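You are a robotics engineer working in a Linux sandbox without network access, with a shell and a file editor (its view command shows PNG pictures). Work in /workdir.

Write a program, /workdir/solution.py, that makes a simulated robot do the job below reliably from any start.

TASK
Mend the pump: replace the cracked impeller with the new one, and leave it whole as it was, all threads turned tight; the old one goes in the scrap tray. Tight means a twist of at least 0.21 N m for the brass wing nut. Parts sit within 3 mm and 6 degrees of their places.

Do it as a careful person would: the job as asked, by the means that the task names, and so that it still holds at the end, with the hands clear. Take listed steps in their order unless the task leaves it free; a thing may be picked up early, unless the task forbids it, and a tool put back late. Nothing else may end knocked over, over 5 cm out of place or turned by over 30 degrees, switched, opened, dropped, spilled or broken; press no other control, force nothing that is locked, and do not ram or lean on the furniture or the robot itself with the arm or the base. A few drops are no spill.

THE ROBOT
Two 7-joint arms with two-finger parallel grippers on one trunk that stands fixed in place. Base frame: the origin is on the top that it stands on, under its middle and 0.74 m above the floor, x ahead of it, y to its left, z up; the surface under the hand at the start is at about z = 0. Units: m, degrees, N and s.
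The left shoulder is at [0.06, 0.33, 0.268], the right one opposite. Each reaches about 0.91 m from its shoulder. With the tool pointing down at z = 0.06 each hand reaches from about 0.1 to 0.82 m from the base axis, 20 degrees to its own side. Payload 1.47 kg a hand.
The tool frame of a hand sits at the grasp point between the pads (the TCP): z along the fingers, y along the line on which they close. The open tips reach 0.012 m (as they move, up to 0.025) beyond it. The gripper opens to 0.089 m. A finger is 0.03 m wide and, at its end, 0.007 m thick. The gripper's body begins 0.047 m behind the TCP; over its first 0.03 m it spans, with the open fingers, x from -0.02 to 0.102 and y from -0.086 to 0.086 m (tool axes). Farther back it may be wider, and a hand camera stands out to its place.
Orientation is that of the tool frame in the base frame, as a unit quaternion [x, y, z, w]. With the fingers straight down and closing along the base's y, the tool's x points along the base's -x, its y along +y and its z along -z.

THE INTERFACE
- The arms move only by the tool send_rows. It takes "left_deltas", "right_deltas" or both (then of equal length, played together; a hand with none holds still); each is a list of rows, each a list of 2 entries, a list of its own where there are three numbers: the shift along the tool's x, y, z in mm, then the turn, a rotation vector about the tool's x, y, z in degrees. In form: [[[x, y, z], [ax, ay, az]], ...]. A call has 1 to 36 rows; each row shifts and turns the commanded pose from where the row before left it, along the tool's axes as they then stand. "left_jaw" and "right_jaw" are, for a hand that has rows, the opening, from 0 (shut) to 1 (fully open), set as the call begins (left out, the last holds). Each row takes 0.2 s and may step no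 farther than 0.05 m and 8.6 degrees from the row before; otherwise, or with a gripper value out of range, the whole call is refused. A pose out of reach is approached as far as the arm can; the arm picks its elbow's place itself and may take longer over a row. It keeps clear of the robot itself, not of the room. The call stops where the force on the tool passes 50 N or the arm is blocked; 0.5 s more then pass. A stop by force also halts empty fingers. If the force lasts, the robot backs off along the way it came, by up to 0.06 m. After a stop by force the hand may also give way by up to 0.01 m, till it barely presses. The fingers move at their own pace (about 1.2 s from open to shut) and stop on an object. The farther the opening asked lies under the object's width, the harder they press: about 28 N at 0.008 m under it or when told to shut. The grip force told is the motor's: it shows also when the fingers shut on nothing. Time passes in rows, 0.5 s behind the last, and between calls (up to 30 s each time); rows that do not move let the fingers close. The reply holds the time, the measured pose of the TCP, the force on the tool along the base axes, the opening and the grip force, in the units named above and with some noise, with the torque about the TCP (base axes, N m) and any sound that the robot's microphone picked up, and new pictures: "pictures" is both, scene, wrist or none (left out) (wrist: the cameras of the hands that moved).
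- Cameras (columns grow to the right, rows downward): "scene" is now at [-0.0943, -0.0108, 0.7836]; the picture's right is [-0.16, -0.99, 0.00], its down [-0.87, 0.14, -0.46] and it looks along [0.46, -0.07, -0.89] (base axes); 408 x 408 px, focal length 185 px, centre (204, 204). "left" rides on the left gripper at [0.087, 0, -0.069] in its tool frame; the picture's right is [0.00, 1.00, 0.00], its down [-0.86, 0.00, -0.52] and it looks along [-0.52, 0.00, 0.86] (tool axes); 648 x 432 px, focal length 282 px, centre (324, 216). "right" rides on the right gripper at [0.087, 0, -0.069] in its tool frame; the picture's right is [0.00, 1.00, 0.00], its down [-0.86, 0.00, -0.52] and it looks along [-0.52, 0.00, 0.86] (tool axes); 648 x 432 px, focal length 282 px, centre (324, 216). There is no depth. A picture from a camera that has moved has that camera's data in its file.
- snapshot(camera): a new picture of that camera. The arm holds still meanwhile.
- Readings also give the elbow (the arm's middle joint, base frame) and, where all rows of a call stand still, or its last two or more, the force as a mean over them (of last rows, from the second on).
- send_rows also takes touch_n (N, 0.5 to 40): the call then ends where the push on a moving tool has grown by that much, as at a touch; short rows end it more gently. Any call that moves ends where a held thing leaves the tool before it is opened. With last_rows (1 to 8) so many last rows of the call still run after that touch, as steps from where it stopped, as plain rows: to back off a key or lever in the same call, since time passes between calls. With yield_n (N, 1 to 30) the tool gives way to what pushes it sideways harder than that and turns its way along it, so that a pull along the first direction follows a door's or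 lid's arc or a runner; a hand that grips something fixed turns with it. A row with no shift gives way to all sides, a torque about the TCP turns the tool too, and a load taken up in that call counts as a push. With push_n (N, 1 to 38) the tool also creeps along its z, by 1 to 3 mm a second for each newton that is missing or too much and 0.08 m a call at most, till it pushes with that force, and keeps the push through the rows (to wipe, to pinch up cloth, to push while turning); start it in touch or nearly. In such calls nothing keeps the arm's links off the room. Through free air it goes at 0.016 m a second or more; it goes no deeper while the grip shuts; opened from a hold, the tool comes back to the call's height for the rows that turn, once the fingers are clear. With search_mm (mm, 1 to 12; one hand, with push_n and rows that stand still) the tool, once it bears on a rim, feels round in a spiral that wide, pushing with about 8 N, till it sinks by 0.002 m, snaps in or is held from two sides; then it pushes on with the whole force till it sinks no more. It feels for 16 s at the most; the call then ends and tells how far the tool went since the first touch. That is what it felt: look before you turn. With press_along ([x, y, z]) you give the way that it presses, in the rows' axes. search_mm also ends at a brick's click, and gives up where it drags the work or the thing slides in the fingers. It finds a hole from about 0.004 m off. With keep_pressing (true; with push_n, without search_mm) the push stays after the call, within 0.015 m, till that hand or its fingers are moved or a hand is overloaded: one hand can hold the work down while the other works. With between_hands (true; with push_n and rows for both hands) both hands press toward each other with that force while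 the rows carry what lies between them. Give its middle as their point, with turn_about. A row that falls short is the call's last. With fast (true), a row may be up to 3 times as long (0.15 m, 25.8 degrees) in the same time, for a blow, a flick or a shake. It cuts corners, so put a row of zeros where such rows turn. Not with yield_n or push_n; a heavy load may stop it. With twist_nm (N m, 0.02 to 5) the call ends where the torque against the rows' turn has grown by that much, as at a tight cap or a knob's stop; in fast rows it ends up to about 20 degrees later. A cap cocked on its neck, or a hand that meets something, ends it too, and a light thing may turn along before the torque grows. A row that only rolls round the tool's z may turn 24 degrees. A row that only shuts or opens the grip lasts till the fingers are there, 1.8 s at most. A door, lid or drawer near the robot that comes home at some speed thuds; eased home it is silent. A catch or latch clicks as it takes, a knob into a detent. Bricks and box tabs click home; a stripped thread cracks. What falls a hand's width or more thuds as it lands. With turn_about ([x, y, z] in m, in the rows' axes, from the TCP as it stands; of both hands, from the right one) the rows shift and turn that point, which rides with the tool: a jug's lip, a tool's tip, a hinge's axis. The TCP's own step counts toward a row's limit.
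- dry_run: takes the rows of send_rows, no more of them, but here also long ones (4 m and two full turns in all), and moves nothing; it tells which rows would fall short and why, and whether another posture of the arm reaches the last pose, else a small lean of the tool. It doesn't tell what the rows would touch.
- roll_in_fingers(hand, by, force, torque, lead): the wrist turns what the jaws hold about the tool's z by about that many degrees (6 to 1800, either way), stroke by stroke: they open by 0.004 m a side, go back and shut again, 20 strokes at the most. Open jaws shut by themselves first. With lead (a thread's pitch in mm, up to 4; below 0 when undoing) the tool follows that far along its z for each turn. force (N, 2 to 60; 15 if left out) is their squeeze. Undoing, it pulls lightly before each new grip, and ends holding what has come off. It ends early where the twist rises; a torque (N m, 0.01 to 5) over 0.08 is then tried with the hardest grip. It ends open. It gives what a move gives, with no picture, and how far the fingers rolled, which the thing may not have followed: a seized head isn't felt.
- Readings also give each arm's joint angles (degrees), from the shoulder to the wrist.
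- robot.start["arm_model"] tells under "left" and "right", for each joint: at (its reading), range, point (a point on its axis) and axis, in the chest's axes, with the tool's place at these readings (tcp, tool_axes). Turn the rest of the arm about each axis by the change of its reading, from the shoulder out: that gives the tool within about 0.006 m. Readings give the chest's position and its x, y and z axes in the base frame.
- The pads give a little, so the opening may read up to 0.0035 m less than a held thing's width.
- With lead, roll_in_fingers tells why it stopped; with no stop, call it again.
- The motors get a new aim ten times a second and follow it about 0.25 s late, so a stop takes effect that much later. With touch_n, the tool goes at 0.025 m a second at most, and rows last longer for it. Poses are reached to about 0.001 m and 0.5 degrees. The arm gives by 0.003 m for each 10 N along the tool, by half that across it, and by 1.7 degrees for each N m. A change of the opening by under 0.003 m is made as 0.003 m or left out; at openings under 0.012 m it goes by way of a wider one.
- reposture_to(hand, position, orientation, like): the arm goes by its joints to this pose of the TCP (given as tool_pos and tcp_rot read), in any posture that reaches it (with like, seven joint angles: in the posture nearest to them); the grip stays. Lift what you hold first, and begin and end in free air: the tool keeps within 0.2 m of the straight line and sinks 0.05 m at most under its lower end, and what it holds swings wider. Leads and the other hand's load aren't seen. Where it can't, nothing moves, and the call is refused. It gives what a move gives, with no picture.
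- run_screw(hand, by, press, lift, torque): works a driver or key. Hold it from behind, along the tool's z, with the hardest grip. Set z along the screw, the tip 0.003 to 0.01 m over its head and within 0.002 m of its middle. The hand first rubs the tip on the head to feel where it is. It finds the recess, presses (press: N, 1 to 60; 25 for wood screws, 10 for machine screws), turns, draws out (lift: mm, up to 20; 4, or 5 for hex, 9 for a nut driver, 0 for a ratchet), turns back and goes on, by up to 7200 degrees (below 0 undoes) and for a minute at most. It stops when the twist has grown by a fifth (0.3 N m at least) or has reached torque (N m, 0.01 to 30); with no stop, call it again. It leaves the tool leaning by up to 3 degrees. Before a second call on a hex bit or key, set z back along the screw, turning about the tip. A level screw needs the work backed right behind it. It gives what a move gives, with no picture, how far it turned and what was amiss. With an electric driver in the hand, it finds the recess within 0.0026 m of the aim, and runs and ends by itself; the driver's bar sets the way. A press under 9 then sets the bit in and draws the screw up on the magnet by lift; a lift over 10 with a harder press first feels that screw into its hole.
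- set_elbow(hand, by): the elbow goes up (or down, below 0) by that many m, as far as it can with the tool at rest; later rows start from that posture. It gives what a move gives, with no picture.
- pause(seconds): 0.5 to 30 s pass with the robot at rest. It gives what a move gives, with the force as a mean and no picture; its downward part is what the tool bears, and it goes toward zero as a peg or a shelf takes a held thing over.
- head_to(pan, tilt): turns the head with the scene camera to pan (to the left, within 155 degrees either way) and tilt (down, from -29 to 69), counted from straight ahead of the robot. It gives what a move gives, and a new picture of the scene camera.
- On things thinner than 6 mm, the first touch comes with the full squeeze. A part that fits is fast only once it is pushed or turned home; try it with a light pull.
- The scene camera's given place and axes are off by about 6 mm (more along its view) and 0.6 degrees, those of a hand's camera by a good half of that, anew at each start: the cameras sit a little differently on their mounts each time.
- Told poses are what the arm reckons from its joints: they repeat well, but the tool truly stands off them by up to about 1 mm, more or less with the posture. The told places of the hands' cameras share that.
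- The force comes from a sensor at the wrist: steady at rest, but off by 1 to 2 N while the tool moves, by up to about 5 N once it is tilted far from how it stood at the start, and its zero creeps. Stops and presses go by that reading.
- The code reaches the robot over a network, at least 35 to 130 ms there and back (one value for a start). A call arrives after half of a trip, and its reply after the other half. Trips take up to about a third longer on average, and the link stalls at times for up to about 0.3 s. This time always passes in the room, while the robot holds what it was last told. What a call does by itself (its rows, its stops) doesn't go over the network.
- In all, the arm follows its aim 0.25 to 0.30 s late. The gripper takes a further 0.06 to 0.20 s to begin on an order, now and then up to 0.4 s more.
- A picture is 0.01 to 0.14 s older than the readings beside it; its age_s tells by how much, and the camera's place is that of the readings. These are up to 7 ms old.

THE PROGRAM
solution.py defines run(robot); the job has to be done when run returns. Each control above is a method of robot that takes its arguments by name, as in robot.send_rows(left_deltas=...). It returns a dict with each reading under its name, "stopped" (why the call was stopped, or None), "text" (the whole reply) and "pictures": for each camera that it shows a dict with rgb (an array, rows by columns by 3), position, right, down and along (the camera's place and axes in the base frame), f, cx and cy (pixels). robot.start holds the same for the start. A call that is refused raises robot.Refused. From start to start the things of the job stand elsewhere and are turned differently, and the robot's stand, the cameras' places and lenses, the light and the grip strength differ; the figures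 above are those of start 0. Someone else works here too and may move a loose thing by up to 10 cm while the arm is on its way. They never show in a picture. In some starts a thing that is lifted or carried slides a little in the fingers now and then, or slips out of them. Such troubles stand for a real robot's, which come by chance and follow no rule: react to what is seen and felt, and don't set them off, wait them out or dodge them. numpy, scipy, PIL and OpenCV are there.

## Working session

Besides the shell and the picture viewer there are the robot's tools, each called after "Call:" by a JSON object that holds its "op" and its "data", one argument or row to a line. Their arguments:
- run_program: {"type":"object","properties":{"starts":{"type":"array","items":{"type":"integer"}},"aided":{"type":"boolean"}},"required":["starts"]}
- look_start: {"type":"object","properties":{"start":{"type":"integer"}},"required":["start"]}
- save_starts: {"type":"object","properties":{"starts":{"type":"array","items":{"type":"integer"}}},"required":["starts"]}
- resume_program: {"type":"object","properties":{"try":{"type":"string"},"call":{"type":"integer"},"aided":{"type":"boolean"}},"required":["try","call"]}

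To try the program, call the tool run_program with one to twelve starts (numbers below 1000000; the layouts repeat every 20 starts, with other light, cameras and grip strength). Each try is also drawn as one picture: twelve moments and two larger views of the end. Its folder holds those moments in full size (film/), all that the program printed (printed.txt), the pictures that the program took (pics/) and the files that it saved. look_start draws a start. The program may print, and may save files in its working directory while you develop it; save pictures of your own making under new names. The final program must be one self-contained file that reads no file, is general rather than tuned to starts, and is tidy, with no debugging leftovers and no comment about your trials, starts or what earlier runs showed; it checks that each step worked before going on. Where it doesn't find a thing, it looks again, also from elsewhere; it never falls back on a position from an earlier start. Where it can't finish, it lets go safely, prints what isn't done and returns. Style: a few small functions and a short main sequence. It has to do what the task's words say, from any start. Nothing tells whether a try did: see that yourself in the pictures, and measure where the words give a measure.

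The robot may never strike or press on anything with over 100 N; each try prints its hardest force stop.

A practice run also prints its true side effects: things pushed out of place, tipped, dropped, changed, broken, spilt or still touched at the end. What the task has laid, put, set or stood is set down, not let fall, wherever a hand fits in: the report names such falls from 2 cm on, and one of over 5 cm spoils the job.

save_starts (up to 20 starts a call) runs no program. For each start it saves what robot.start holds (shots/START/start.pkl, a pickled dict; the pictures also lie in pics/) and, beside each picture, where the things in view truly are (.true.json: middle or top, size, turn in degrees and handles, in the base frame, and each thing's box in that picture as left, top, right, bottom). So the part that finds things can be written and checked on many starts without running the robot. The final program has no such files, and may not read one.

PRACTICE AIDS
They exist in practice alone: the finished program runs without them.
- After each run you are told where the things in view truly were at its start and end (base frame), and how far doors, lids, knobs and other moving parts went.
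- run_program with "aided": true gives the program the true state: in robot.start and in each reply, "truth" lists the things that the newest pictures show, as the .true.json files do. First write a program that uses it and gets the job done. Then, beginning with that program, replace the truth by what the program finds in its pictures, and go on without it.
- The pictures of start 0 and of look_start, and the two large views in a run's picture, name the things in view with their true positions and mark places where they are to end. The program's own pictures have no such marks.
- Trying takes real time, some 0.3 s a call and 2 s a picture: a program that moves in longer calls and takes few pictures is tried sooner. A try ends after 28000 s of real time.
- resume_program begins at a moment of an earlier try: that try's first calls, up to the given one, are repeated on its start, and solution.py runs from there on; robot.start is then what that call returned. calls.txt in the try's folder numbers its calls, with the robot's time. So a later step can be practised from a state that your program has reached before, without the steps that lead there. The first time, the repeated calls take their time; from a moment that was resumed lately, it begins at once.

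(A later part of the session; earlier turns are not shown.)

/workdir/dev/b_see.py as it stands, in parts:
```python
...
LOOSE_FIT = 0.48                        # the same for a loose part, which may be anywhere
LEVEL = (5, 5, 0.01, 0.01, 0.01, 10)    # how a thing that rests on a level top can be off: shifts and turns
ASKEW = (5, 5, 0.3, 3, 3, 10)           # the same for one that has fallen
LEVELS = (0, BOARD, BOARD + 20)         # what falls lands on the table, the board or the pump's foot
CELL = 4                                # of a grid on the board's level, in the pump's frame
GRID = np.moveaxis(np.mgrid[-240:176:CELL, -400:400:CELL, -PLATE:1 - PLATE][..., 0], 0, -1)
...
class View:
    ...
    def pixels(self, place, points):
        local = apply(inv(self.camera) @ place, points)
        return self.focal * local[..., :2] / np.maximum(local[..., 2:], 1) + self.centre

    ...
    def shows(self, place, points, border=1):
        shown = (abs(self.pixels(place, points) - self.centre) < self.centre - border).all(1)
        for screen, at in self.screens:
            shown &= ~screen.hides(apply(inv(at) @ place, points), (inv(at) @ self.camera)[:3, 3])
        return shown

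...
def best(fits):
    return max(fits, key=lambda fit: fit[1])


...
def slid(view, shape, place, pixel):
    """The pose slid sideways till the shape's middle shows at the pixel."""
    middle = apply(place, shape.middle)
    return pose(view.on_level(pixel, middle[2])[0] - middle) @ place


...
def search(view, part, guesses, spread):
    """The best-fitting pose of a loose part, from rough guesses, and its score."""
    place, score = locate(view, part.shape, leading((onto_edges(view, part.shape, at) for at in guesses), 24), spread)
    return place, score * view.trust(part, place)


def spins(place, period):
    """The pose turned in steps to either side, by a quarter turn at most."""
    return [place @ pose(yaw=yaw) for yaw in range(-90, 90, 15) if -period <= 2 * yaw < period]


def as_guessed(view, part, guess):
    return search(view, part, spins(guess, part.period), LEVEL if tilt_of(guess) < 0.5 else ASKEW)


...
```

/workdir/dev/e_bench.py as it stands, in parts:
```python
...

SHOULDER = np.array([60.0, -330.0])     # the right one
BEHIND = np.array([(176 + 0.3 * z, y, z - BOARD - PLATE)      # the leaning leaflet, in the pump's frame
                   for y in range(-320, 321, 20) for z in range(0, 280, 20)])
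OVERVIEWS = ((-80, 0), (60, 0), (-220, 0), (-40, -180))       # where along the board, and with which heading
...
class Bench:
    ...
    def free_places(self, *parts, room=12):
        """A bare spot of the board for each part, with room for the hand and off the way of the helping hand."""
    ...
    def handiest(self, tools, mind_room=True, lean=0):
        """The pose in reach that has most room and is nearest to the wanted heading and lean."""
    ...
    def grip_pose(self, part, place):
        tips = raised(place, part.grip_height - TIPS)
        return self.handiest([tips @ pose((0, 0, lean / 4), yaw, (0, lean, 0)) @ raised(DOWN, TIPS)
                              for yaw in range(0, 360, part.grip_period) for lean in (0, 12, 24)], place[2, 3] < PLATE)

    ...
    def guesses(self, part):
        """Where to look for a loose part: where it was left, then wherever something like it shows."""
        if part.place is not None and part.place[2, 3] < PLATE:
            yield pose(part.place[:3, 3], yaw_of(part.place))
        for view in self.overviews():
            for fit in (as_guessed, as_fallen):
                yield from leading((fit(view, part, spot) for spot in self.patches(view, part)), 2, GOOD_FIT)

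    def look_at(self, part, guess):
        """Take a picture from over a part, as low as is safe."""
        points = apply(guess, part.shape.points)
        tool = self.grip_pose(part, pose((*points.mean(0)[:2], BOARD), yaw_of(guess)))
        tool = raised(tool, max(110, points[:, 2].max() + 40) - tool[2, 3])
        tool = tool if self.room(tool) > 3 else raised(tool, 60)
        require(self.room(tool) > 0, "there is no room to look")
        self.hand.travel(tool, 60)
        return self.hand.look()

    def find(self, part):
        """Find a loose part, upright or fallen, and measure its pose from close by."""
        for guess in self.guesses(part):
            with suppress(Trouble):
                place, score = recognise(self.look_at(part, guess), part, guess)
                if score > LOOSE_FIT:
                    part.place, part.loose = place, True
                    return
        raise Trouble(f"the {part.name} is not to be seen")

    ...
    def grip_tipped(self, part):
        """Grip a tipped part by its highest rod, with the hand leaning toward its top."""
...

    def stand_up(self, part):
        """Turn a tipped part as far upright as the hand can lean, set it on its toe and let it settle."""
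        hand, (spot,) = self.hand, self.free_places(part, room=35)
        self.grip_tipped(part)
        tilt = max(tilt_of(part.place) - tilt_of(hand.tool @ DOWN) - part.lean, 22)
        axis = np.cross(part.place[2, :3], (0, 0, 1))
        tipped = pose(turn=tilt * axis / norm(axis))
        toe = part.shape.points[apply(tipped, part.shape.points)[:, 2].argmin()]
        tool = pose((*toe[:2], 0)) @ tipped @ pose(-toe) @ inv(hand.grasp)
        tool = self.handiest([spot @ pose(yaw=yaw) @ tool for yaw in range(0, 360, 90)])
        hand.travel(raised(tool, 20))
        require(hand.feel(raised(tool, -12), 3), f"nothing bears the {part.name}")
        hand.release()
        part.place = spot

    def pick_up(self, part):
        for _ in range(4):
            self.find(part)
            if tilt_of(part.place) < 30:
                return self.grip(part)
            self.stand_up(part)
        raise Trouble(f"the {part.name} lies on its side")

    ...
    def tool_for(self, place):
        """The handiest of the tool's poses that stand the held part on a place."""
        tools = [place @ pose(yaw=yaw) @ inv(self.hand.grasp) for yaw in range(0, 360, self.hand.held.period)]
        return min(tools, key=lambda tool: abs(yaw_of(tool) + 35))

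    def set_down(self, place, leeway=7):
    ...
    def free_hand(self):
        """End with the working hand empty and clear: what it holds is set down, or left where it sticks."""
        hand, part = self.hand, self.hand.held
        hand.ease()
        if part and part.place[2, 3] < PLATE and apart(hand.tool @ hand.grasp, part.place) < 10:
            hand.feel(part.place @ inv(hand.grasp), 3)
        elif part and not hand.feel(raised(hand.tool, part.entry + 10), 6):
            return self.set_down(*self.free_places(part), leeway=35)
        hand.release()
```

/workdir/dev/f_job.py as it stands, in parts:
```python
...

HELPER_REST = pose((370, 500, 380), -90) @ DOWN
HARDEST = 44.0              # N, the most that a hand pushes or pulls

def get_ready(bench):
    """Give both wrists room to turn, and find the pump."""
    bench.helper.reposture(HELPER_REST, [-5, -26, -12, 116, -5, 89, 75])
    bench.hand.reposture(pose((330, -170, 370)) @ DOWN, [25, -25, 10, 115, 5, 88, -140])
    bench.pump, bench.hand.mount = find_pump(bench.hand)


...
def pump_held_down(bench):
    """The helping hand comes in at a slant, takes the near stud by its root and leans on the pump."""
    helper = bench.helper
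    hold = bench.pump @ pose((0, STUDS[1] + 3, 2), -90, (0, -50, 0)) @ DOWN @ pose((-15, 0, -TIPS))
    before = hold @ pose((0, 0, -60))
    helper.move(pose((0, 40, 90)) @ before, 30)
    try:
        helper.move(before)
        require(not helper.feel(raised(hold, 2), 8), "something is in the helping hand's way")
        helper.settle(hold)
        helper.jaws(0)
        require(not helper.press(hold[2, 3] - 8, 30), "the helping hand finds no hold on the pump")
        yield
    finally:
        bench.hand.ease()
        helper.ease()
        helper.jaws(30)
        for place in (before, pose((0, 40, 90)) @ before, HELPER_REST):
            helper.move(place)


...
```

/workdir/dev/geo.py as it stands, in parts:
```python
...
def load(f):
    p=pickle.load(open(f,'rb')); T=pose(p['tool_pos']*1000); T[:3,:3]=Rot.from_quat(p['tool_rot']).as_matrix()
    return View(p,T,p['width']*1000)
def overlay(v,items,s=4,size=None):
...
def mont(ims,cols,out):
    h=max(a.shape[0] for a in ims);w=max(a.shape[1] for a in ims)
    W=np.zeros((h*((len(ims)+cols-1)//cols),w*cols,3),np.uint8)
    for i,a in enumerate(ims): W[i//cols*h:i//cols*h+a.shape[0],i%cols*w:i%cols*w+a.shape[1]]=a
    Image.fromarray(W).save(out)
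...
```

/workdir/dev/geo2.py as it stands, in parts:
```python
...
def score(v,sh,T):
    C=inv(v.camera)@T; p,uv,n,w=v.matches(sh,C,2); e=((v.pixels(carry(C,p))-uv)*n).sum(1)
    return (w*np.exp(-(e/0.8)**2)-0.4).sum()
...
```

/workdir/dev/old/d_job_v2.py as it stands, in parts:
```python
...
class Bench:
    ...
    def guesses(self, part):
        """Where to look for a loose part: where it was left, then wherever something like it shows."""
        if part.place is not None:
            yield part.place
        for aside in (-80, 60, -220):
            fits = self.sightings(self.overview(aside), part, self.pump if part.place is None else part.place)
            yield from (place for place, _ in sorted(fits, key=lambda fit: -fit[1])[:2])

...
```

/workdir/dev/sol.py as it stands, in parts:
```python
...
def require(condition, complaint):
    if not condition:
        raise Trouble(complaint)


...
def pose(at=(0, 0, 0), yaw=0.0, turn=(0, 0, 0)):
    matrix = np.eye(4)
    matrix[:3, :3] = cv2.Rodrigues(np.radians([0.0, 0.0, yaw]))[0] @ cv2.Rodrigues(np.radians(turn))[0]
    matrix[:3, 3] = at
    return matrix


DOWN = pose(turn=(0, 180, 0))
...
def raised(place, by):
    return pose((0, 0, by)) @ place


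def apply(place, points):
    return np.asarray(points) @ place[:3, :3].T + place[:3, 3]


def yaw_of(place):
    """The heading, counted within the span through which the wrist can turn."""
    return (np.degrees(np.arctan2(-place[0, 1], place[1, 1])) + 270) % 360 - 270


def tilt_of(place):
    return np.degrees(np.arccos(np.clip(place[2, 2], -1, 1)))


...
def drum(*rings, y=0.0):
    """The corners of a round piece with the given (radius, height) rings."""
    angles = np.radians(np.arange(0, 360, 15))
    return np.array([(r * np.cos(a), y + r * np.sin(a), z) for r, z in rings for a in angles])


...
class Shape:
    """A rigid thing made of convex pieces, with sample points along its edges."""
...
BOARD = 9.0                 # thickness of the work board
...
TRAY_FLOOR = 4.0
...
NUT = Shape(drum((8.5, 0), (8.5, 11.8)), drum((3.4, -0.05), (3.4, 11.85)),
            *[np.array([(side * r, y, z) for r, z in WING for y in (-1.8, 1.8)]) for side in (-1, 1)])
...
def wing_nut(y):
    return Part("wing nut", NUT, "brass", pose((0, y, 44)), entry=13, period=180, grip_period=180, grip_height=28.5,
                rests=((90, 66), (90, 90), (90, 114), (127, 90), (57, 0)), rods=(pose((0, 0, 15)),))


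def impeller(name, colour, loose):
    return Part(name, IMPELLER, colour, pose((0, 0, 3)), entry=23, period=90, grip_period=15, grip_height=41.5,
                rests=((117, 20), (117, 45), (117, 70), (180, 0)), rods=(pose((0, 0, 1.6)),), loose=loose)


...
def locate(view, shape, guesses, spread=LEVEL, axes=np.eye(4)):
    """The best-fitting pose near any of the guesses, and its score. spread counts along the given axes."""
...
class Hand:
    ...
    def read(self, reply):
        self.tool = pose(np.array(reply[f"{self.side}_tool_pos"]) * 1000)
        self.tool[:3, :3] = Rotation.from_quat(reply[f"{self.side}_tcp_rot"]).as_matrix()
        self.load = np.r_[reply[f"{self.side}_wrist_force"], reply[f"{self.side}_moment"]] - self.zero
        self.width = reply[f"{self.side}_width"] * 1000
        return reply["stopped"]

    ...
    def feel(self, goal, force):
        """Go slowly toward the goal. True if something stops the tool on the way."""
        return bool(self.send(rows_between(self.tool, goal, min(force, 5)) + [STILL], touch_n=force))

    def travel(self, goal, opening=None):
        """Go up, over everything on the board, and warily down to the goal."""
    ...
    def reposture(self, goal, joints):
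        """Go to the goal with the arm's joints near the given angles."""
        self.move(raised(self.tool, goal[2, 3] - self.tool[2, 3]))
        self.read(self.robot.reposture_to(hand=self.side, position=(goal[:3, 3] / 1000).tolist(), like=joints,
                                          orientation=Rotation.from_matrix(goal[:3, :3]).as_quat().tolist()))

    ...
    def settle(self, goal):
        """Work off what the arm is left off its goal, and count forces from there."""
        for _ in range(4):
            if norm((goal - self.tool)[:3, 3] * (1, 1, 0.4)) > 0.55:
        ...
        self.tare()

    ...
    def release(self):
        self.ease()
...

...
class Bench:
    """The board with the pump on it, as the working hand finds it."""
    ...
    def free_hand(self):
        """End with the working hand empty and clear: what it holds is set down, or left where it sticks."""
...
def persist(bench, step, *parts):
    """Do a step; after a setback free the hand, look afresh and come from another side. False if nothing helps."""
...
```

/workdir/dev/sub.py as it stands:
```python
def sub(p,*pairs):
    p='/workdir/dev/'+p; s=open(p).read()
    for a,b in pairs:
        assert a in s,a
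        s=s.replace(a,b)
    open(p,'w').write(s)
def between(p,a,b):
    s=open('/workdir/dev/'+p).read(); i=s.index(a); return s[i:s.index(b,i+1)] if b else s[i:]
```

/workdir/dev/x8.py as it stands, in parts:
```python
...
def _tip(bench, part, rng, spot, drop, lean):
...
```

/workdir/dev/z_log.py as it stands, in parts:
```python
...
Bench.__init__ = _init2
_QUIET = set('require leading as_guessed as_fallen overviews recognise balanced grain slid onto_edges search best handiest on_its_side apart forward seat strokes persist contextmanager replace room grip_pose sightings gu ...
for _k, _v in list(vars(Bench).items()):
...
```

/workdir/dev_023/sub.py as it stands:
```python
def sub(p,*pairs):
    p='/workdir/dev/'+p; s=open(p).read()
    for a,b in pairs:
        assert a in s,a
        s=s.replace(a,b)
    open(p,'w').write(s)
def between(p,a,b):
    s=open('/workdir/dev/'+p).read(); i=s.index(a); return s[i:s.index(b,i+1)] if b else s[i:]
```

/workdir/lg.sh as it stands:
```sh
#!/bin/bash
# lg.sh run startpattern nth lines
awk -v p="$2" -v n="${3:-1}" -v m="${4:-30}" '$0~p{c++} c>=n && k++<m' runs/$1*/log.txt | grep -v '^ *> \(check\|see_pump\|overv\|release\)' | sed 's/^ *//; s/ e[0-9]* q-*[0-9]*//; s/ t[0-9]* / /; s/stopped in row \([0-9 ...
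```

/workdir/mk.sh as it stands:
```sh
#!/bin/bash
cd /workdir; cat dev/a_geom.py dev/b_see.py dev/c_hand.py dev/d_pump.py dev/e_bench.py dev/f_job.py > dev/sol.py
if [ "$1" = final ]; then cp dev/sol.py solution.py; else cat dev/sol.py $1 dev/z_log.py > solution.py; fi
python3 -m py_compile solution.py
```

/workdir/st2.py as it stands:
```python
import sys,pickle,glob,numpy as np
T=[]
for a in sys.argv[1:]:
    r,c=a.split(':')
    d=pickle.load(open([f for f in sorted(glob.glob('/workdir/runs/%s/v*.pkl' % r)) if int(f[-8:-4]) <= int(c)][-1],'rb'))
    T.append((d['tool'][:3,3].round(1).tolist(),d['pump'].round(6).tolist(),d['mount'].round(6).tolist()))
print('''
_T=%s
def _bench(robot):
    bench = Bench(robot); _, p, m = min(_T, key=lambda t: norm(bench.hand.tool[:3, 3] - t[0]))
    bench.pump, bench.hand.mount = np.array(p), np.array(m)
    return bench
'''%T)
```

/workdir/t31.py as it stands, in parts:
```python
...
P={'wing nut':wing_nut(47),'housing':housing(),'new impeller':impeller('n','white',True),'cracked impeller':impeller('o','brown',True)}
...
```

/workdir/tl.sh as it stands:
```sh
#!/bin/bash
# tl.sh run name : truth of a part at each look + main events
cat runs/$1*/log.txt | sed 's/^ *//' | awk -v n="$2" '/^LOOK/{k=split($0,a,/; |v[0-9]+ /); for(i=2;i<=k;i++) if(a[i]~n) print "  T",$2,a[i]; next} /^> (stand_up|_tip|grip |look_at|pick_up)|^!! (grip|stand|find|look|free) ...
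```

View /workdir/runs/034_start80/film.png

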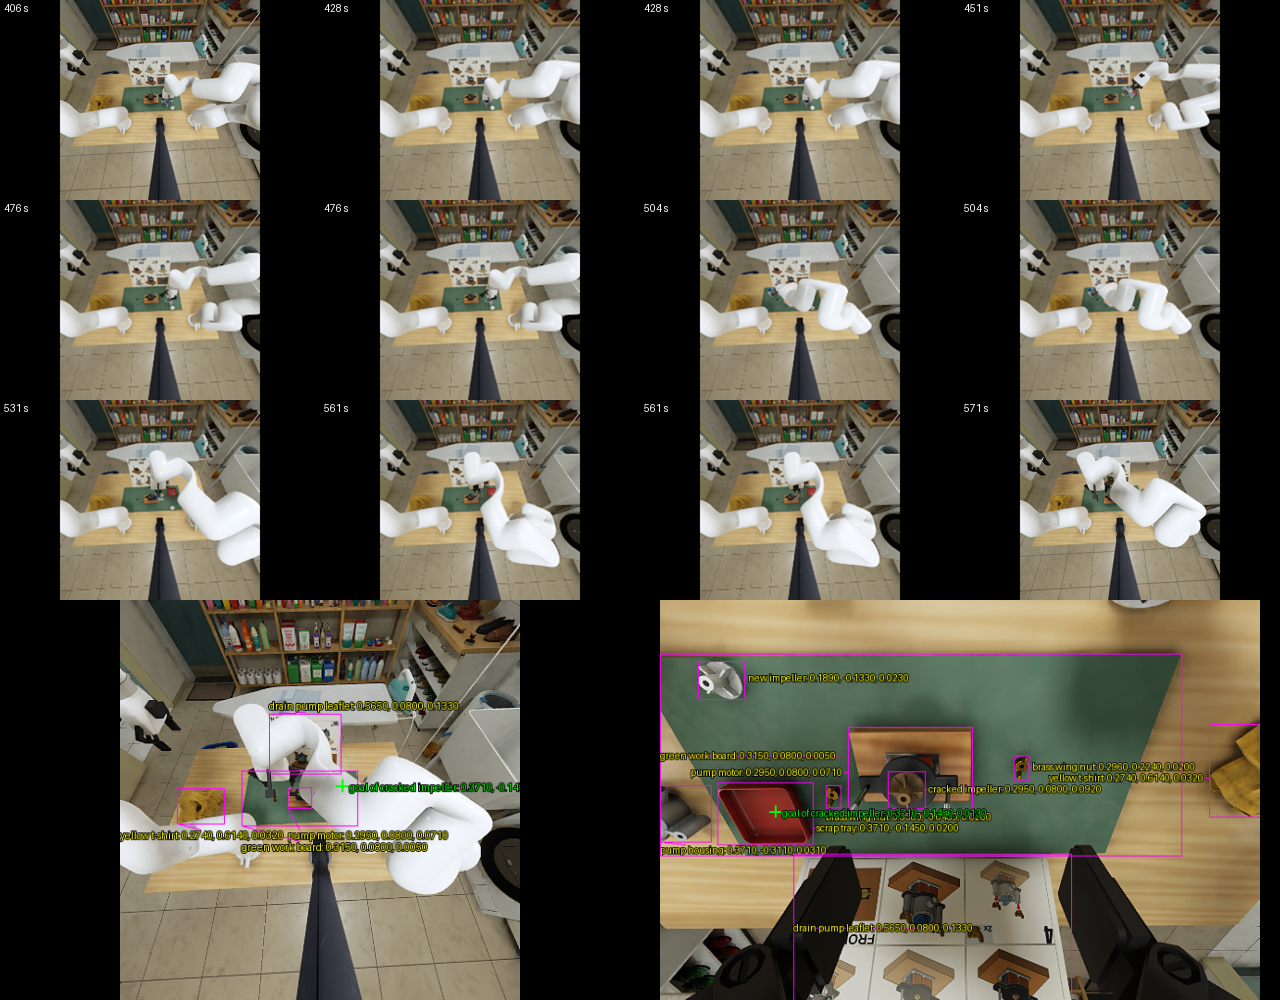

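```bash
cd /workdir && python3 - <<'E'
import sys; sys.path.insert(0,'dev')
from sub import *
sub('e_bench.py',
(between('e_bench.py','    def stand_up(','    def pick_up('),
'''    def stand_up(self, part):
        """Turn a tipped part as far upright as the hand can lean, set it on its toe and let it settle."""
        hand, points = self.hand, apply(part.place, part.shape.points)
        spots = self.free_places(part) + [pose((*points.mean(0)[:2], points[:, 2].min()))]
        self.grip_tipped(part)
        tilt = max(tilt_of(part.place) - tilt_of(hand.tool @ DOWN) - part.lean, 22)
        axis = np.cross(part.place[2, :3], (0, 0, 1))
        tipped = pose(turn=tilt * axis / norm(axis))
        toe = part.shape.points[apply(tipped, part.shape.points)[:, 2].argmin()]
        tool = pose((*toe[:2], 0)) @ tipped @ pose(-toe) @ inv(hand.grasp)
        tool = self.handiest([spot @ pose(yaw=yaw) @ tool for spot in spots for yaw in range(0, 360, 45)])
        hand.travel(raised(tool, 25))
        require(hand.feel(raised(tool, -35), 3), f"nothing bears the {part.name}")
        part.place = hand.tool @ hand.grasp
        hand.release()

'''),
('''key=lambda tool: abs(yaw_of(tool) + 35))''','''key=lambda tool: abs(yaw_of(tool) + 35) + 20 * tilt_of(tool @ DOWN))'''),
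('''            return self.set_down(*self.free_places(part), leeway=35)
''','''            return self.set_down(part.place if tilt_of(part.place) > TIPPED else self.free_places(part)[0], leeway=35)
'''),
('tilt_of(part.place) < 30','tilt_of(part.place) <= TIPPED'),
('''SHOULDER = np.array([60.0, -330.0])     # the right one
''','''SHOULDER = np.array([60.0, -330.0])     # the right one
TIPPED = 30                             # a part that tilts more has to be stood up first
'''))
E
./mk.sh dev/x8.py
```

```text
(no output)
```

Call:
{"op": "resume_program", "data": {
  "try": "027_start80",
  "call": 236,
  "aided": true
}}

```text
start 80: the program ran to its end; ended at 793 s after 200 calls; force stops 0; side effects: pump housing is still touched; picture: runs/035_start80/film.png
truly, at the start (base frame, m): new impeller middle [0.189, -0.133, 0.023], turned 38.0 degrees; pump housing middle [0.295, 0.08, 0.106], turned -90.0 degrees; brass wing nut middle [0.295, 0.127, 0.129], turned -90.0 degrees; brass wing nut middle [0.295, 0.033, 0.129], turned -90.0 degrees; scrap tray top [0.37, -0.145, 0.013], turned -90.0 degrees; drain pump leaflet middle [0.565, 0.08, 0.133], turned -90.0 degrees; pump motor middle [0.295, 0.08, 0.071], turned -90.0 degrees; green work board middle [0.315, 0.08, 0.005], turned -90.0 degrees; scrap tray middle [0.37, -0.145, 0.02], turned -90.0 degrees
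truly, at the end (base frame, m): new impeller middle [0.189, -0.132, 0.023], turned 40.0 degrees; pump housing middle [0.276, -0.113, 0.04], turned -131.0 degrees; brass wing nut middle [0.296, 0.224, 0.02], turned -14.0 degrees; brass wing nut middle [0.338, -0.043, 0.02], turned -17.0 degrees; cracked impeller middle [0.295, 0.08, 0.092], turned -90.0 degrees; scrap tray top [0.371, -0.145, 0.013], turned -90.0 degrees; scrap tray middle [0.371, -0.145, 0.02], turned -90.0 degrees; pump motor middle [0.295, 0.08, 0.071], turned -90.0 degrees; green work board middle [0.315, 0.08, 0.005], turned -90.0 degrees; drain pump leaflet middle [0.565, 0.08, 0.133], turned -90.0 degrees; yellow t-shirt middle [0.274, 0.614, 0.032], its own corners (two of the hem, then the upper outer ends) [[0.185, 0.606, 0.002], [0.259, 0.619, 0.001], [0.318, 0.516, 0.001], [0.215, 0.69, 0.001]], the middle of its top edge [0.361, 0.591, 0.002], 22% lying open
True True True True
```

```bash
cd /workdir && ./tl.sh 035 housing | tail -n +10
```

```text
> pick_up #35 . housing
  T v0038 pump housing [285, -112, 43] y-108 t128
> look_at #38 . housing <259.8 -111.9 62.5 y-18.7 t128.4>
> stand_up #42 . housing
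> grip #46 . housing <315.8 -135.4 93.4 y-118.5 t130.0>
#55 feel <312.6 -140.9 74.0 y-15.2 t50.1> F 1.0 -0.5 -0.3 w20.1 g28 STOP11 force
> look_at #57 . housing <278.6 -108.0 25.2 y-228.0 t0.0>
  T v0062 pump housing [281, -107, 44] y56 t10
> look_at #65 . housing <279.0 -105.8 9.0 y-35.6 t0.0>
> look_at #69 . housing <286.4 -109.0 9.9 y-34.7 t9.7>
> grip #72 . housing
  T v0080 pump housing [249, -77, 75] y90 t1
#81 feel <261.5 -77.4 83.3 y0.0 t12.3> F 0.4 -0.1 -0.1 w12.1 g28 STOP14 force
> look_at #83 . housing <249.7 -79.0 9.0 y-0.1 t0.0>
  T v0088 pump housing [250, -78, 40] y90 t0
> grip #89 . housing <237.2 -77.4 85.1 y-0.2 t150.0>
> pick_up #102 . housing
  T v0105 pump housing [258, -130, 44] y30 t134
> look_at #105 . housing <246.4 -110.1 65.7 y-60.4 t134.0>
> stand_up #109 . housing
> grip #113 . housing <277.1 -163.2 97.2 y-57.7 t130.0>
#124 feel <216.9 -125.1 83.1 y2.0 t50.0> F 0.2 1.2 -1.5 w20.1 g27 STOP10 force
> look_at #126 . housing <258.6 -124.9 28.4 y0.0 t0.0>
  T v0131 pump housing [249, -129, 40] y97 t0
> grip #131 . housing
  T v0144 pump housing [251, -79, 75] y90 t0
#145 feel <248.9 -78.9 82.3 y-0.1 t0.4> F 0.5 0.3 -0.7 w12.1 g28 STOP14 force
> look_at #147 . housing <249.7 -79.0 9.0 y-0.1 t0.0>
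  T v0151 pump housing [249, -79, 40] y90 t0
> grip #152 . housing <236.7 -78.7 85.1 y-0.2 t150.0>
> pick_up #167 . housing
  T v0170 pump housing [274, -119, 43] y37 t128
> look_at #170 . housing <253.1 -105.0 62.5 y-53.0 t128.0>
> stand_up #174 . housing
> grip #178 . housing <286.5 -155.7 93.6 y-153.0 t130.0>
#187 feel <303.3 -144.3 73.1 y-15.8 t50.4> F 1.2 -0.3 -0.6 w20.1 g28 STOP11 force
> look_at #189 . housing <269.3 -111.7 25.0 y-228.2 t0.0>
  T v0194 pump housing [275, -114, 40] y-131 t0
> grip #194 . housing
```

```bash
cd /workdir && for s in 81 82 83 85; do grep -h "> remove_nut" runs/027_start$s/log.txt | sed -n 2p; done; sed -n '/^def _tip/,/^def run/p' dev/x8.py | head -n -1 > dev/xtip.txt; cat dev/xtip.txt | head -3
```

```text
> remove_nut #119 . wing nut housing
> remove_nut #116 . wing nut housing
> remove_nut #125 . wing nut housing
> remove_nut #112 . wing nut housing
def _tip(bench, part, rng, spot, drop, lean):
    hand = bench.hand
    bench.set_down(spot)
```

```bash
cd /workdir && (python3 st2.py 027_start81:119 027_start82:116 027_start83:125 027_start85:112; cat dev/xtip.txt; cat <<'E'
def run(robot):
    bench = _bench(robot); hand = bench.hand
    rng = np.random.default_rng(int(bench.pump[0, 3] * 1000))
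    for part in (wing_nut(-47), impeller("new impeller", "white", True)):
        part.loose = True
        for k in range(4):
            print(persist(bench, Bench.pick_up, part), end=' ')
            if k == 0: spot = part.place
            if not hand.held or k == 3: break
            try: _tip(bench, part, rng, spot, rng.uniform(30, 90), -24)
            except Trouble as e: print('tip', e); bench.free_hand()
        if hand.held: bench.set_down(spot)
E
) > dev/x9.py; ./mk.sh dev/x9.py
```

```text
(no output)
```

Call:
{"op": "resume_program", "data": {
  "try": "027_start81",
  "call": 119,
  "aided": true
}}

```text
start 81: the program ran to its end; ended at 1017 s after 478 calls; force stops 1, the hardest at 50 N; side effects: none; picture: runs/036_start81/film.png
truly, at the start (base frame, m): new impeller middle [0.27, -0.192, 0.023], turned 105.0 degrees; pump housing middle [0.345, 0.08, 0.106], turned -90.0 degrees; brass wing nut middle [0.345, 0.127, 0.129], turned -90.0 degrees; brass wing nut middle [0.345, 0.033, 0.129], turned -90.0 degrees; scrap tray top [0.393, -0.114, 0.013], turned 171.0 degrees; scrap tray middle [0.393, -0.114, 0.02], turned 171.0 degrees; pump motor middle [0.345, 0.08, 0.071], turned -90.0 degrees; drain pump leaflet middle [0.627, 0.101, 0.133], turned -90.0 degrees; green work board middle [0.365, 0.08, 0.005], turned -90.0 degrees
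truly, at the end (base frame, m): new impeller middle [0.27, -0.191, 0.023], turned -165.0 degrees; pump housing middle [0.345, 0.081, 0.106], turned -91.0 degrees; brass wing nut middle [0.345, 0.128, 0.129], turned -91.0 degrees; brass wing nut middle [0.26, -0.008, 0.02], turned -15.0 degrees; scrap tray top [0.393, -0.114, 0.013], turned 171.0 degrees; scrap tray middle [0.393, -0.114, 0.02], turned 171.0 degrees; pump motor middle [0.345, 0.081, 0.071], turned -91.0 degrees; green work board middle [0.365, 0.08, 0.005], turned -90.0 degrees; yellow t-shirt middle [0.324, 0.614, 0.032], its own corners (two of the hem, then the upper outer ends) [[0.235, 0.606, 0.002], [0.309, 0.619, 0.001], [0.368, 0.516, 0.001], [0.265, 0.69, 0.001]], the middle of its top edge [0.411, 0.591, 0.002], 22% lying open
True tip the fingers missed the wing nut
True Setback: the fingers missed the wing nut
Setback: the fingers missed the wing nut
Setback: the fingers missed the wing nut
Setback: the fingers missed the wing nut
Setback: something is in the hand's way
Setback: a place is out of reach
True True True True True True
```

```bash
cd /workdir && ./tl.sh 036 'nut|new imp' | grep -v "129\]" | cut -c1-100
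```

```text
> pick_up #0 . wing nut
  T v0003 new impeller [270, -192, 23] y105 t0
  T v0003 brass wing nut [258, -7, 20] y-15 t0
> look_at #3 . wing nut <257.0 -6.5 9.0 y-15.5 t0.0>
> grip #7 . wing nut
  T v0015 brass wing nut [257, -7, 54] y-15 t0
#16 feel <258.1 -6.8 37.2 y-14.9 t0.4> F 0.0 0.1 0.5 w16.8 g28 STOP15 force
> look_at #18 . wing nut <257.7 -6.9 9.0 y-15.0 t0.0>
  T v0021 brass wing nut [258, -7, 20] y-16 t0
> grip #22 . wing nut <247.8 -3.7 42.3 y-16.6 t156.0>
#27 jaws <247.1 -2.0 45.9 y-16.1 t23.8> F -0.6 -1.0 1.2 w4.0 g26 stops so far: 1, the hardest at 50 
!! grip Trouble('the fingers missed the wing nut')
> pick_up #29 . wing nut
> look_at #29 . wing nut <257.6 -6.6 9.0 y-16.6 t0.0>
  T v0034 brass wing nut [259, -6, 20] y-16 t0
> grip #34 . wing nut
  T v0041 brass wing nut [257, -7, 54] y-15 t0
#42 feel <257.9 -6.8 37.9 y-15.2 t0.2> F 0.4 -0.1 0.0 w16.8 g28 stops so far: 1, the hardest at 50 N
> look_at #44 . wing nut <257.7 -6.9 9.0 y-15.0 t0.0>
  T v0047 brass wing nut [258, -7, 20] y-15 t0
> grip #48 . wing nut <248.2 -3.9 42.3 y-15.1 t156.0>
> pick_up #60 . wing nut
  T v0063 brass wing nut [248, 43, 18] y43 t90
> look_at #63 . wing nut <413.3 190.6 9.0 y-95.9 t0.0>
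> look_at #67 . wing nut <244.8 37.8 9.0 y-8.9 t0.0>
> stand_up #72 . wing nut
> grip #76 . wing nut <243.6 47.6 39.3 y-46.7 t146.0>
#86 feel <244.9 28.7 38.1 y-114.1 t34.0> F -0.3 0.3 0.4 w31.6 g28 stops so far: 1, the hardest at 50
> look_at #88 . wing nut <250.4 41.5 15.1 y-227.0 t0.0>
  T v0093 brass wing nut [252, 43, 20] y-42 t0
> grip #93 . wing nut
!! grip Trouble('the fingers missed the wing nut')
> pick_up #103 . wing nut
> look_at #103 . wing nut <252.6 42.1 15.1 y-222.4 t0.0>
> grip #107 . wing nut
!! grip Trouble('the fingers missed the wing nut')
  T v0117 brass wing nut [251, 43, 20] y-41 t0
> pick_up #117 . wing nut
> look_at #117 . wing nut <252.2 42.2 15.1 y-222.0 t0.0>
> grip #121 . wing nut
!! grip Trouble('the fingers missed the wing nut')
> pick_up #132 . wing nut
> look_at #132 . wing nut <251.9 42.0 15.1 y-221.3 t0.0>
> grip #136 . wing nut
!! grip Trouble('the fingers missed the wing nut')
  T v0146 brass wing nut [252, 43, 20] y-42 t0
> pick_up #146 . wing nut
> look_at #146 . wing nut <252.0 42.2 15.1 y-221.2 t0.0>
!! look_at Trouble('a place is out of reach')
> look_at #152 . wing nut <251.2 43.4 9.0 y-41.9 t0.0>
!! look_at Trouble('a place is out of reach')
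> look_at #155 . wing nut <420.7 197.3 9.0 y-76.3 t0.0>
> look_at #161 . wing nut <253.8 45.8 0.1 y-41.1 t4.4>
> grip #167 . wing nut
#172 feel <252.9 39.1 44.8 y-42.5 t3.9> F -1.0 -0.6 1.1 w30.8 g0 stops so far: 1, the hardest at 50 
!! grip Trouble("something is in the hand's way")
> pick_up #177 . wing nut
> look_at #177 . wing nut <255.6 40.0 0.1 y-42.4 t0.0>
!! look_at Trouble('a place is out of reach')
> look_at #183 . wing nut <251.2 43.4 9.0 y-41.4 t0.0>
!! look_at Trouble('a place is out of reach')
> look_at #186 . wing nut <413.4 189.2 9.1 y71.2 t0.0>
> look_at #193 . wing nut <252.4 44.4 9.1 y-44.4 t4.8>
> grip #199 . wing nut
!! grip Trouble('a place is out of reach')
> pick_up #207 . wing nut
> look_at #207 . wing nut <251.6 43.4 9.0 y-41.9 t0.0>
!! look_at Trouble('a place is out of reach')
> look_at #213 . wing nut <251.4 43.2 8.9 y-41.7 t0.0>
!! look_at Trouble('a place is out of reach')
> look_at #216 . wing nut <414.1 189.4 9.1 y-3.4 t0.0>
!! look_at Trouble('a place is out of reach')
> look_at #222 . wing nut <251.4 43.3 9.0 y-42.3 t1.2>
> grip #228 . wing nut
  T v0239 brass wing nut [256, -6, 55] y-15 t2
#240 feel <257.4 -6.5 38.6 y-14.8 t0.7> F 0.2 -0.5 0.9 w16.8 g28 stops so far: 1, the hardest at 50 
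> look_at #242 . wing nut <257.7 -6.9 9.0 y-15.0 t0.0>
  T v0245 brass wing nut [256, -7, 20] y-12 t0
> grip #246 . wing nut <246.1 -4.4 42.3 y-12.3 t156.0>
> pick_up #258 . wing nut
  T v0261 brass wing nut [240, 56, 18] y62 t90
> look_at #261 . wing nut <420.5 201.3 9.1 y-92.7 t0.0>
> look_at #265 . wing nut <238.7 50.5 8.9 y10.9 t0.0>
> stand_up #270 . wing nut
> grip #274 . wing nut <234.2 59.0 39.3 y-29.3 t146.0>
#285 feel <243.3 41.7 38.4 y-88.6 t34.1> F 0.1 -0.3 0.6 w32.0 g28 stops so far: 1, the hardest at 50
> look_at #287 . wing nut <242.6 55.9 15.2 y-180.4 t0.0>
  T v0292 brass wing nut [242, 55, 20] y1 t0
> grip #292 . wing nut
  T v0302 brass wing nut [260, -8, 49] y-15 t0
#303 feel <257.8 -7.4 43.1 y-15.1 t0.7> F 0.5 -0.4 0.9 w16.8 g28 stops so far: 1, the hardest at 50 
> pick_up #305 . new impeller
  T v0308 brass wing nut [260, -8, 20] y-15 t0
> look_at #308 . new impeller <269.4 -192.0 8.9 y14.7 t0.0>
> grip #312 . new impeller
  T v0319 new impeller [269, -192, 58] y105 t0
#320 feel <270.6 -192.0 50.5 y-0.5 t0.4> F -0.1 -0.6 1.1 w14.4 g28 stops so far: 1, the hardest at 5
> look_at #322 . new impeller <270.5 -191.9 8.9 y14.5 t0.0>
  T v0325 new impeller [270, -192, 23] y105 t0
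> grip #326 . new impeller <261.3 -186.9 55.2 y-30.6 t156.0>
> pick_up #338 . new impeller
  T v0340 new impeller [234, -143, 23] y16 t116
> look_at #340 . new impeller <240.9 -152.5 28.5 y-255.2 t117.6>
> stand_up #344 . new impeller
> grip #348 . new impeller <240.1 -150.2 49.9 y-51.1 t146.0>
#357 feel <247.3 -144.0 37.7 y0.0 t34.1> F 1.1 -0.4 0.6 w38.4 g28 stops so far: 1, the hardest at 50
> look_at #359 . new impeller <228.4 -143.9 26.8 y-147.0 t0.0>
  T v0364 new impeller [235, -144, 23] y135 t0
> grip #364 . new impeller
  T v0376 new impeller [271, -192, 59] y104 t0
#377 feel <271.4 -191.7 51.0 y-31.0 t0.4> F 0.2 0.1 0.5 w14.4 g27 stops so far: 1, the hardest at 50
> look_at #379 . new impeller <270.5 -191.9 8.9 y14.5 t0.0>
  T v0384 new impeller [271, -191, 23] y105 t0
> grip #385 . new impeller <262.7 -186.2 55.2 y-30.5 t156.0>
> pick_up #398 . new impeller
  T v0401 new impeller [251, -177, 23] y110 t0
> look_at #401 . new impeller <250.3 -177.1 8.9 y19.6 t0.0>
> grip #405 . new impeller
  T v0416 new impeller [268, -193, 57] y104 t0
#417 feel <269.4 -191.8 49.7 y-0.8 t0.4> F 0.5 0.5 0.6 w14.4 g28 stops so far: 1, the hardest at 50 
> look_at #419 . new impeller <270.5 -191.9 8.9 y14.5 t0.0>
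  T v0422 new impeller [269, -192, 23] y104 t0
> grip #423 . new impeller <260.4 -186.4 55.2 y-30.6 t156.0>
> pick_up #438 . new impeller
  T v0440 new impeller [266, -101, 22] y-94 t119
> look_at #440 . new impeller <255.4 -94.9 29.1 y-57.4 t121.2>
> stand_up #444 . new impeller
> grip #448 . new impeller <258.3 -96.2 50.2 y-28.8 t146.0>
#458 feel <253.1 -98.9 37.5 y-0.2 t33.7> F -0.5 -0.8 2.0 w38.4 g28 stops so far: 1, the hardest at 5
> look_at #460 . new impeller <271.4 -99.0 26.4 y31.9 t0.0>
  T v0465 new impeller [265, -100, 23] y-135 t0
> grip #465 . new impeller
  T v0475 new impeller [270, -192, 58] y-165 t1
#476 feel <270.3 -191.4 50.9 y-30.3 t0.2> F -0.2 -0.2 0.8 w14.4 g28 stops so far: 1, the hardest at 
```

```bash
cd /workdir && sed -i 's/s\/brass wing \/\/g/s\/brass wing \/\/g; s\/stops so far[^N]*N\/\/; s\/right hand would fall short: row [0-9, ]*\/\/; s\/right hand out of reach, approached as far as the arm can: row [0-9, ]*\/\//' lg.sh && ./lg.sh 036 '> look_at #88' 1 30 150 | grep -v shift; ./lg.sh 036 '> look_at #146' 1 16 170;  ./lg.sh 036 '> grip #22' 1 8 170
```

```text
> look_at #88 . wing nut <250.4 41.5 15.1 y-227.0 t0.0>
dry every row is in reach
#90 move <235.9 10.7 177.1 y-113.8 t34.1> F 0.1 0.3 0.2 Mz -0.03 w45.2 g0 
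#91 move <244.3 48.9 176.7 y-226.9 t24.1> F 0.5 0.2 0.0 Mz -0.04 w60.4 g0 
#92 feel <243.3 49.3 110.2 y-226.9 t23.9> F 0.3 0.3 -0.1 Mz -0.03 w60.4 g0 
LOOK v0093 nut [252, 43, 20] y-42 t0
= locate ['NUT'] 12 <252.4 41.4 15.1 y-227.0 t0.0> -> (<252.6 42.1 15.1 y-222.4 t0.0>, 0.68)
> grip #93 . wing nut
dry every row is in reach
#95 move <237.6 56.4 110.3 y-222.7 t24.0> F 0.4 0.3 -0.3 Mz -0.04 w31.2 g0 
#96 feel <237.5 56.2 69.5 y-222.2 t24.0> F 0.5 0.1 -0.1 Mz -0.03 w31.2 g0 
#97 feel <245.0 48.9 47.9 y-222.3 t24.1> F 0.4 0.4 -0.2 Mz -0.04 w31.2 g0 
#98 jaws <244.9 48.8 47.8 y-222.3 t24.1> F 0.5 0.2 -0.2 Mz -0.04 w4.0 g26 
!! grip Trouble('the fingers missed the wing nut')
!! pick_up Trouble('the fingers missed the wing nut')
> free_hand #98 .
#99 jaws <244.9 48.8 47.7 y-222.3 t24.1> F 0.5 0.3 -0.3 Mz -0.04 w18.0 g0 
#100 feel <235.3 58.9 79.5 y-222.3 t24.1> F 0.6 0.2 -0.2 Mz -0.05 w18.0 g0 
> follow_pump #100 .
#101 move <234.8 58.7 177.1 y-222.2 t23.8> F 0.4 0.2 -0.3 Mz -0.04 w18.0 g0 
#102 move <284.8 0.2 275.0 y-0.1 t0.2> F 0.4 0.0 -0.1 Mz -0.01 w88.4 g0 
LOOK v0103 
= locate ['PUMP'] 13 <345.0 80.2 75.0 y-0.0 t0.0> -> (<344.4 80.1 75.0 y-0.0 t0.0>, 0.70)
= locate ['MOTOR'] 13 <345.0 80.2 75.0 y-0.0 t0.0> -> (<344.9 80.4 75.0 y-0.2 t0.0>, 0.51)
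= see_pump True
> pick_up #103 . wing nut
> find #103 . wing nut
> look_at #103 . wing nut <252.6 42.1 15.1 y-222.4 t0.0>
> look_at #146 . wing nut <252.0 42.2 15.1 y-221.2 t0.0>
dry every row is in reach
#148 move <244.6 48.7 176.9 y-221.5 t24.2> F 0.4 0.0 0.0 Mz -0.03 w60.0 g0 
#149 feel <245.5 49.0 166.8 y-221.3 t23.9> F 0.5 -0.1 -0.3 Mz -0.02 w60.0 g0 (row 3: joint 1 at its end (1 is at the shoulder); short by 0.005 m and 0.0 degrees) 
!! look_at Trouble('a place is out of reach')
#150 move <245.4 48.6 177.4 y-221.3 t23.9> F 0.4 0.1 -0.4 Mz -0.03 w60.0 g0 
#151 move <285.0 -0.2 275.0 y0.1 t0.3> F 0.4 0.1 0.2 Mz -0.01 w88.8 g0 
LOOK v0152 
= locate ['NUT'] 12 <251.0 42.0 9.0 y-45.1 t0.0> -> (<251.2 43.4 9.0 y-41.9 t0.0>, 0.78)
= locate ['NUT'] 12 <421.7 195.0 9.0 y-75.1 t0.0> -> (<420.7 197.3 9.0 y-76.3 t0.0>, 0.60)
> look_at #152 . wing nut <251.2 43.4 9.0 y-41.9 t0.0>
dry every row is in reach
#154 move <244.5 50.3 177.2 y-222.3 t24.1> F 0.7 -0.1 -0.2 Mz -0.04 w60.0 g0 
#155 feel <244.5 50.3 177.2 y-222.1 t24.1> F 0.3 0.1 -0.1 Mz -0.03 w60.0 g0 (row 1: joint 1 at its end (1 is at the shoulder); short by 0.006 m and 0.0 degrees) 
!! look_at Trouble('a place is out of reach')
> grip #22 . wing nut <247.8 -3.7 42.3 y-16.6 t156.0>
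#23 move <256.6 -7.2 177.3 y-14.9 t0.2> F 0.2 -0.1 0.0 Mz 0.0 w60.0 g0
#24 move <239.2 -0.3 176.8 y-16.4 t24.2> F 0.2 0.1 -0.1 Mz -0.02 w30.8 g0
#25 feel <237.7 0.2 65.3 y-16.4 t24.2> F 0.1 0.3 -0.2 Mz -0.02 w30.8 g0
#26 feel <248.2 -3.8 42.6 y-16.3 t23.7> F 0.3 0.2 -0.2 Mz -0.01 w30.8 g0
#27 jaws <247.1 -2.0 45.9 y-16.1 t23.8> F -0.6 -1.0 1.2 Mz 0.0 w4.0 g26  STOP1 force
!! grip Trouble('the fingers missed the wing nut')
> free_hand #27 .
```

```bash
cd /workdir && python3 - <<'E'
import sys; sys.path.insert(0,'dev')
from sub import *
sub('b_see.py',
(between('b_see.py','def as_guessed(',None),
'''def standing(view, part, guess):
    return search(view, part, spins(guess, part.period), LEVEL)


def on_levels(view, part, guess, turns):
    """Poses that lay the part, turned in each of the given ways, on each level where the guess shows."""
    pixel = view.pixels(guess, part.shape.middle)
    return [slid(view, part.shape, raised(turn, level - apply(turn, part.shape.points)[:, 2].min()), pixel)
            for turn in turns for level in LEVELS]


def fallen(view, part, guess):
    turns = [pose(yaw=yaw, turn=(0, tilt, 0)) @ pose(yaw=roll)
             for (tilt, roll), yaw in product(part.rests, range(0, 360, 15))]
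    return search(view, part, on_levels(view, part, guess, turns + spins(pose(), part.period)), ASKEW)


def recognise(view, part, guess):
    """The pose of a loose part that shows at about the guess, and its score. The plainer reading wins a near tie."""
    others = on_levels(view, part, guess, [pose(yaw=yaw_of(guess))])
    fits = [standing(view, part, place) for place in [guess] * bool(tilt_of(guess) < 0.5) + others]
    fit = fits[0] if fits[0][1] + 0.03 > best(fits)[1] else best(fits)
    rival = fallen(view, part, guess)
    return rival if rival[1] > fit[1] + 0.07 else fit
'''))
sub('e_bench.py',
('(as_guessed, as_fallen)','(standing, fallen)'),
('''            yield pose(part.place[:3, 3], yaw_of(part.place))
''','''            yield part.place
'''))
sub('z_log.py',('as_guessed as_fallen','standing fallen on_levels'))
E
./mk.sh; cat > t36.py <<'E'
exec(open('t31.py').read().split('def work')[0])
def work(j):
    f,name,g,r,s=j; v=load(f); p=P[name]; G=pose(g[:3],g[3]+min(90,p.period/2))
    t=time.process_time()
    fits=[standing(v,p,x) for x in [G]+on_levels(v,p,G,[pose(yaw=yaw_of(G))])]+[fallen(v,p,G)]
    return name,f[5:],*[x[1]-fits[0][1] for x in fits[1:]],tilt_of(fits[-1][0]),fits[-1][0][2,3],time.process_time()-t,fits[0][1]
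with mp.Pool(2) as pool: R=pool.map(work,jobs)
for k in P:
    M=np.array([r[2:] for r in R if r[0]==k and r[-1]>.4])
    print(k,len(M),'\n min',M.min(0),'\n med',np.median(M,0),'\n max',M.max(0))
print([r for r in R if r[-1]<.4])
E
OMP_NUM_THREADS=1 python3 t36.py 027
```

```text
wing nut 33 
 min [-0.16 -0.02 -0.43 -0.04  0.66  0.09  0.87  0.66] 
 med [-0.05  0.   -0.33  0.02  1.73  8.97  0.94  0.77] 
 max [ 0.04  0.03 -0.24  0.05  2.51  9.02  1.05  0.84]
housing 16 
 min [-0.49 -0.01 -0.57  0.    0.02  9.19  4.79  0.62] 
 med [-0.42  0.   -0.52  0.02  0.1   9.57  5.28  0.71] 
 max [-0.35  0.01 -0.44  0.06  0.27  9.97  5.93  0.75]
new impeller 8 
 min [-0.32 -0.   -0.46  0.01  0.38  9.28  1.01  0.64] 
 med [-0.29  0.   -0.42  0.02  0.58  9.43  1.08  0.74] 
 max [-0.26  0.01 -0.32  0.04  0.8   9.54  1.21  0.8 ]
cracked impeller 8 
 min [-0.45 -0.15 -0.48 -0.13  0.23  9.43  1.    0.77] 
 med [-0.36 -0.13 -0.45 -0.1   0.75  9.55  1.12  0.8 ] 
 max [-0.32 -0.08 -0.39 -0.07  1.87  9.6   1.18  0.87]
[('wing nut', '027_start84/v0390.pkl', np.float64(0.0), np.float64(0.0), np.float64(0.0), np.float64(0.0), np.float64(89.12417559102165), np.float64(37.39047936259342), 0.958192129000004, np.float64(0.0))]
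```

```bash
cd /workdir && python3 - <<'E'
import sys; sys.path.insert(0,'dev')
from sub import *
sub('b_see.py',
(between('b_see.py','def on_levels(',None),
'''def fallen(view, part, guess):
    """Try every way in which the part can have come to rest where the guess stands."""
    turns = [pose(yaw=yaw, turn=(0, tilt, 0)) @ pose(yaw=roll)
             for (tilt, roll), yaw in product(part.rests, range(0, 360, 15))] + spins(pose(), part.period)
    places = [raised(turn, guess[2, 3] - apply(turn, part.shape.points)[:, 2].min()) for turn in turns]
    pixel = view.pixels(guess, part.shape.middle)
    return search(view, part, [slid(view, part.shape, place, pixel) for place in places], ASKEW)


def upright(part, place):
    """How the part would stand where it lies at that pose."""
    points = apply(place, part.shape.points)
    return pose((*points.mean(0)[:2], min(LEVELS, key=lambda level: abs(level - points[:, 2].min()))), yaw_of(place))


def recognise(view, part, guess):
    """The pose of a loose part that shows at about the guess, and its score. The plainer reading wins a near tie."""
    pixel, fit = view.pixels(guess, part.shape.middle), (guess, -1)
    for way, level in product((standing, fallen), sorted(LEVELS, key=lambda level: abs(level - guess[2, 3]))):
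        if fit[1] < LOOSE_FIT + 0.12:
            rival = way(view, part, slid(view, part.shape, raised(guess, level - guess[2, 3]), pixel))
            fit = rival if rival[1] > fit[1] + 0.07 else fit
    return fit
'''),
('''LEVELS = (0, BOARD, BOARD + 20)         # what falls lands on the table, the board or the pump's foot
''','''LEVELS = (0, BOARD, BOARD + TRAY_FLOOR, BOARD + 20)     # of the table, the board, the tray and the pump's foot
'''))
sub('e_bench.py',
('recognise(self.look_at(part, guess), part, guess)','recognise(self.look_at(part, guess), part, upright(part, guess))'),
('''        points = apply(guess, part.shape.points)
        tool = self.grip_pose(part, pose((*points.mean(0)[:2], BOARD), yaw_of(guess)))
        tool = raised(tool, max(110, points[:, 2].max() + 40) - tool[2, 3])
''','''        tool = self.grip_pose(part, upright(part, guess))
        tool = raised(tool, max(110, apply(guess, part.shape.points)[:, 2].max() + 40) - tool[2, 3])
'''))
sub('f_job.py',
('''    bench.hand.reposture(pose((330, -170, 370)) @ DOWN, [25, -25, 10, 115, 5, 88, -140])
''','''    bench.hand.reposture(*HAND_REST)
'''),
('bench.helper.reposture(HELPER_REST, [-5, -26, -12, 116, -5, 89, 75])','bench.helper.reposture(*HELPER_REST)'),
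('''HELPER_REST = pose((370, 500, 380), -90) @ DOWN
''','''HAND_REST = pose((330, -170, 370)) @ DOWN, [25, -25, 10, 115, 5, 88, -140]          # a pose and its joint angles
HELPER_REST = pose((370, 500, 380), -90) @ DOWN, [-5, -26, -12, 116, -5, 89, 75]
'''),
('@ before, HELPER_REST):','@ before, HELPER_REST[0]):'),
('''                bench.free_hand()
''','''                bench.free_hand()
                bench.hand.reposture(*HAND_REST)
'''))
E
./mk.sh dev/x9.py; OMP_NUM_THREADS=1 python3 t31.py 027
```

```text
wing nut 33 min [0.67 0.66 0.16 0.03 0.01 0.  ] med [0.76 0.77 0.73 0.08 0.15 0.  ] max [0.82 0.84 0.83 0.31 1.85 0.  ]
    027_start84/v0390.pkl [ 0.06  0.    0.   12.73 35.26  0.  ]
housing 16 min [0.62 0.62 0.45 0.01 0.01 0.  ] med [0.71 0.71 0.55 0.04 0.02 0.  ] max [0.75 0.75 0.73 0.08 0.06 0.  ]
new impeller 8 min [0.62 0.64 0.44 0.04 0.01 0.  ] med [0.72 0.74 0.95 0.07 0.06 0.  ] max [0.77 0.8  1.   0.17 0.16 0.  ]
cracked impeller 8 min [0.73 0.77 0.82 0.02 0.03 0.  ] med [0.79 0.8  0.96 0.04 0.1  0.  ] max [0.84 0.87 0.97 0.09 0.2  0.  ]
```

```bash
cd /workdir && cat > t37.py <<'E'
exec(open('t31.py').read().split('def work')[0])
J=[(load(j[0]),pose(j[3][:3],j[3][3])) for j in jobs if j[1]=='wing nut' and j[4]>.5][::2]
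def nut(r=8.5,h=11.8,hole=3.4,w=1,top=20.6,t=1.8):
    W=((7, 2.5), (12*w, 5.5), (16*w, 13), (15.4*w, top), (11*w, top), (7, 12))
    return Shape(drum((r, 0), (r, h)), drum((hole, -0.05), (hole, h+.05)),*[np.array([(side * x, y, z) for x, z in W for y in (-t, t)]) for side in (-1, 1)])
def ev(sh,lv=(0,5,9,13,18)): return np.array([np.mean([locate(v,sh,[slid(v,sh,raised(p,l-9),v.pixels(p,sh.middle))])[1] for v,p in J]) for l in lv])
print(ev(nut()))
for k,vs in dict(r=(8.1,8.3),w=(.96,.98),t=(1.6,),hole=(3.2,3.6),h=(11.3,12.3),top=(20,21.2)).items():
    for x in vs: print(k,x,ev(nut(**{k:x})))
mont([overlay(v,[(NUT,p)],330) for v,p in J[:6]],3)
E
OMP_NUM_THREADS=1 python3 t37.py 027
```

```text
[0.71 0.78 0.77 0.68 0.56]
r 8.1 [0.61 0.69 0.73 0.73 0.66]
r 8.3 [0.66 0.74 0.76 0.72 0.62]
w 0.96 [0.69 0.76 0.76 0.7  0.57]
w 0.98 [0.7  0.76 0.77 0.7  0.56]
t 1.6 [0.7  0.78 0.77 0.7  0.57]
hole 3.2 [0.73 0.8  0.79 0.72 0.58]
hole 3.6 [0.69 0.75 0.74 0.65 0.53]
h 11.3 [0.69 0.76 0.77 0.71 0.57]
h 12.3 [0.72 0.78 0.75 0.67 0.54]
top 20 [0.71 0.77 0.77 0.69 0.56]
top 21.2 [0.71 0.77 0.75 0.68 0.54]
```

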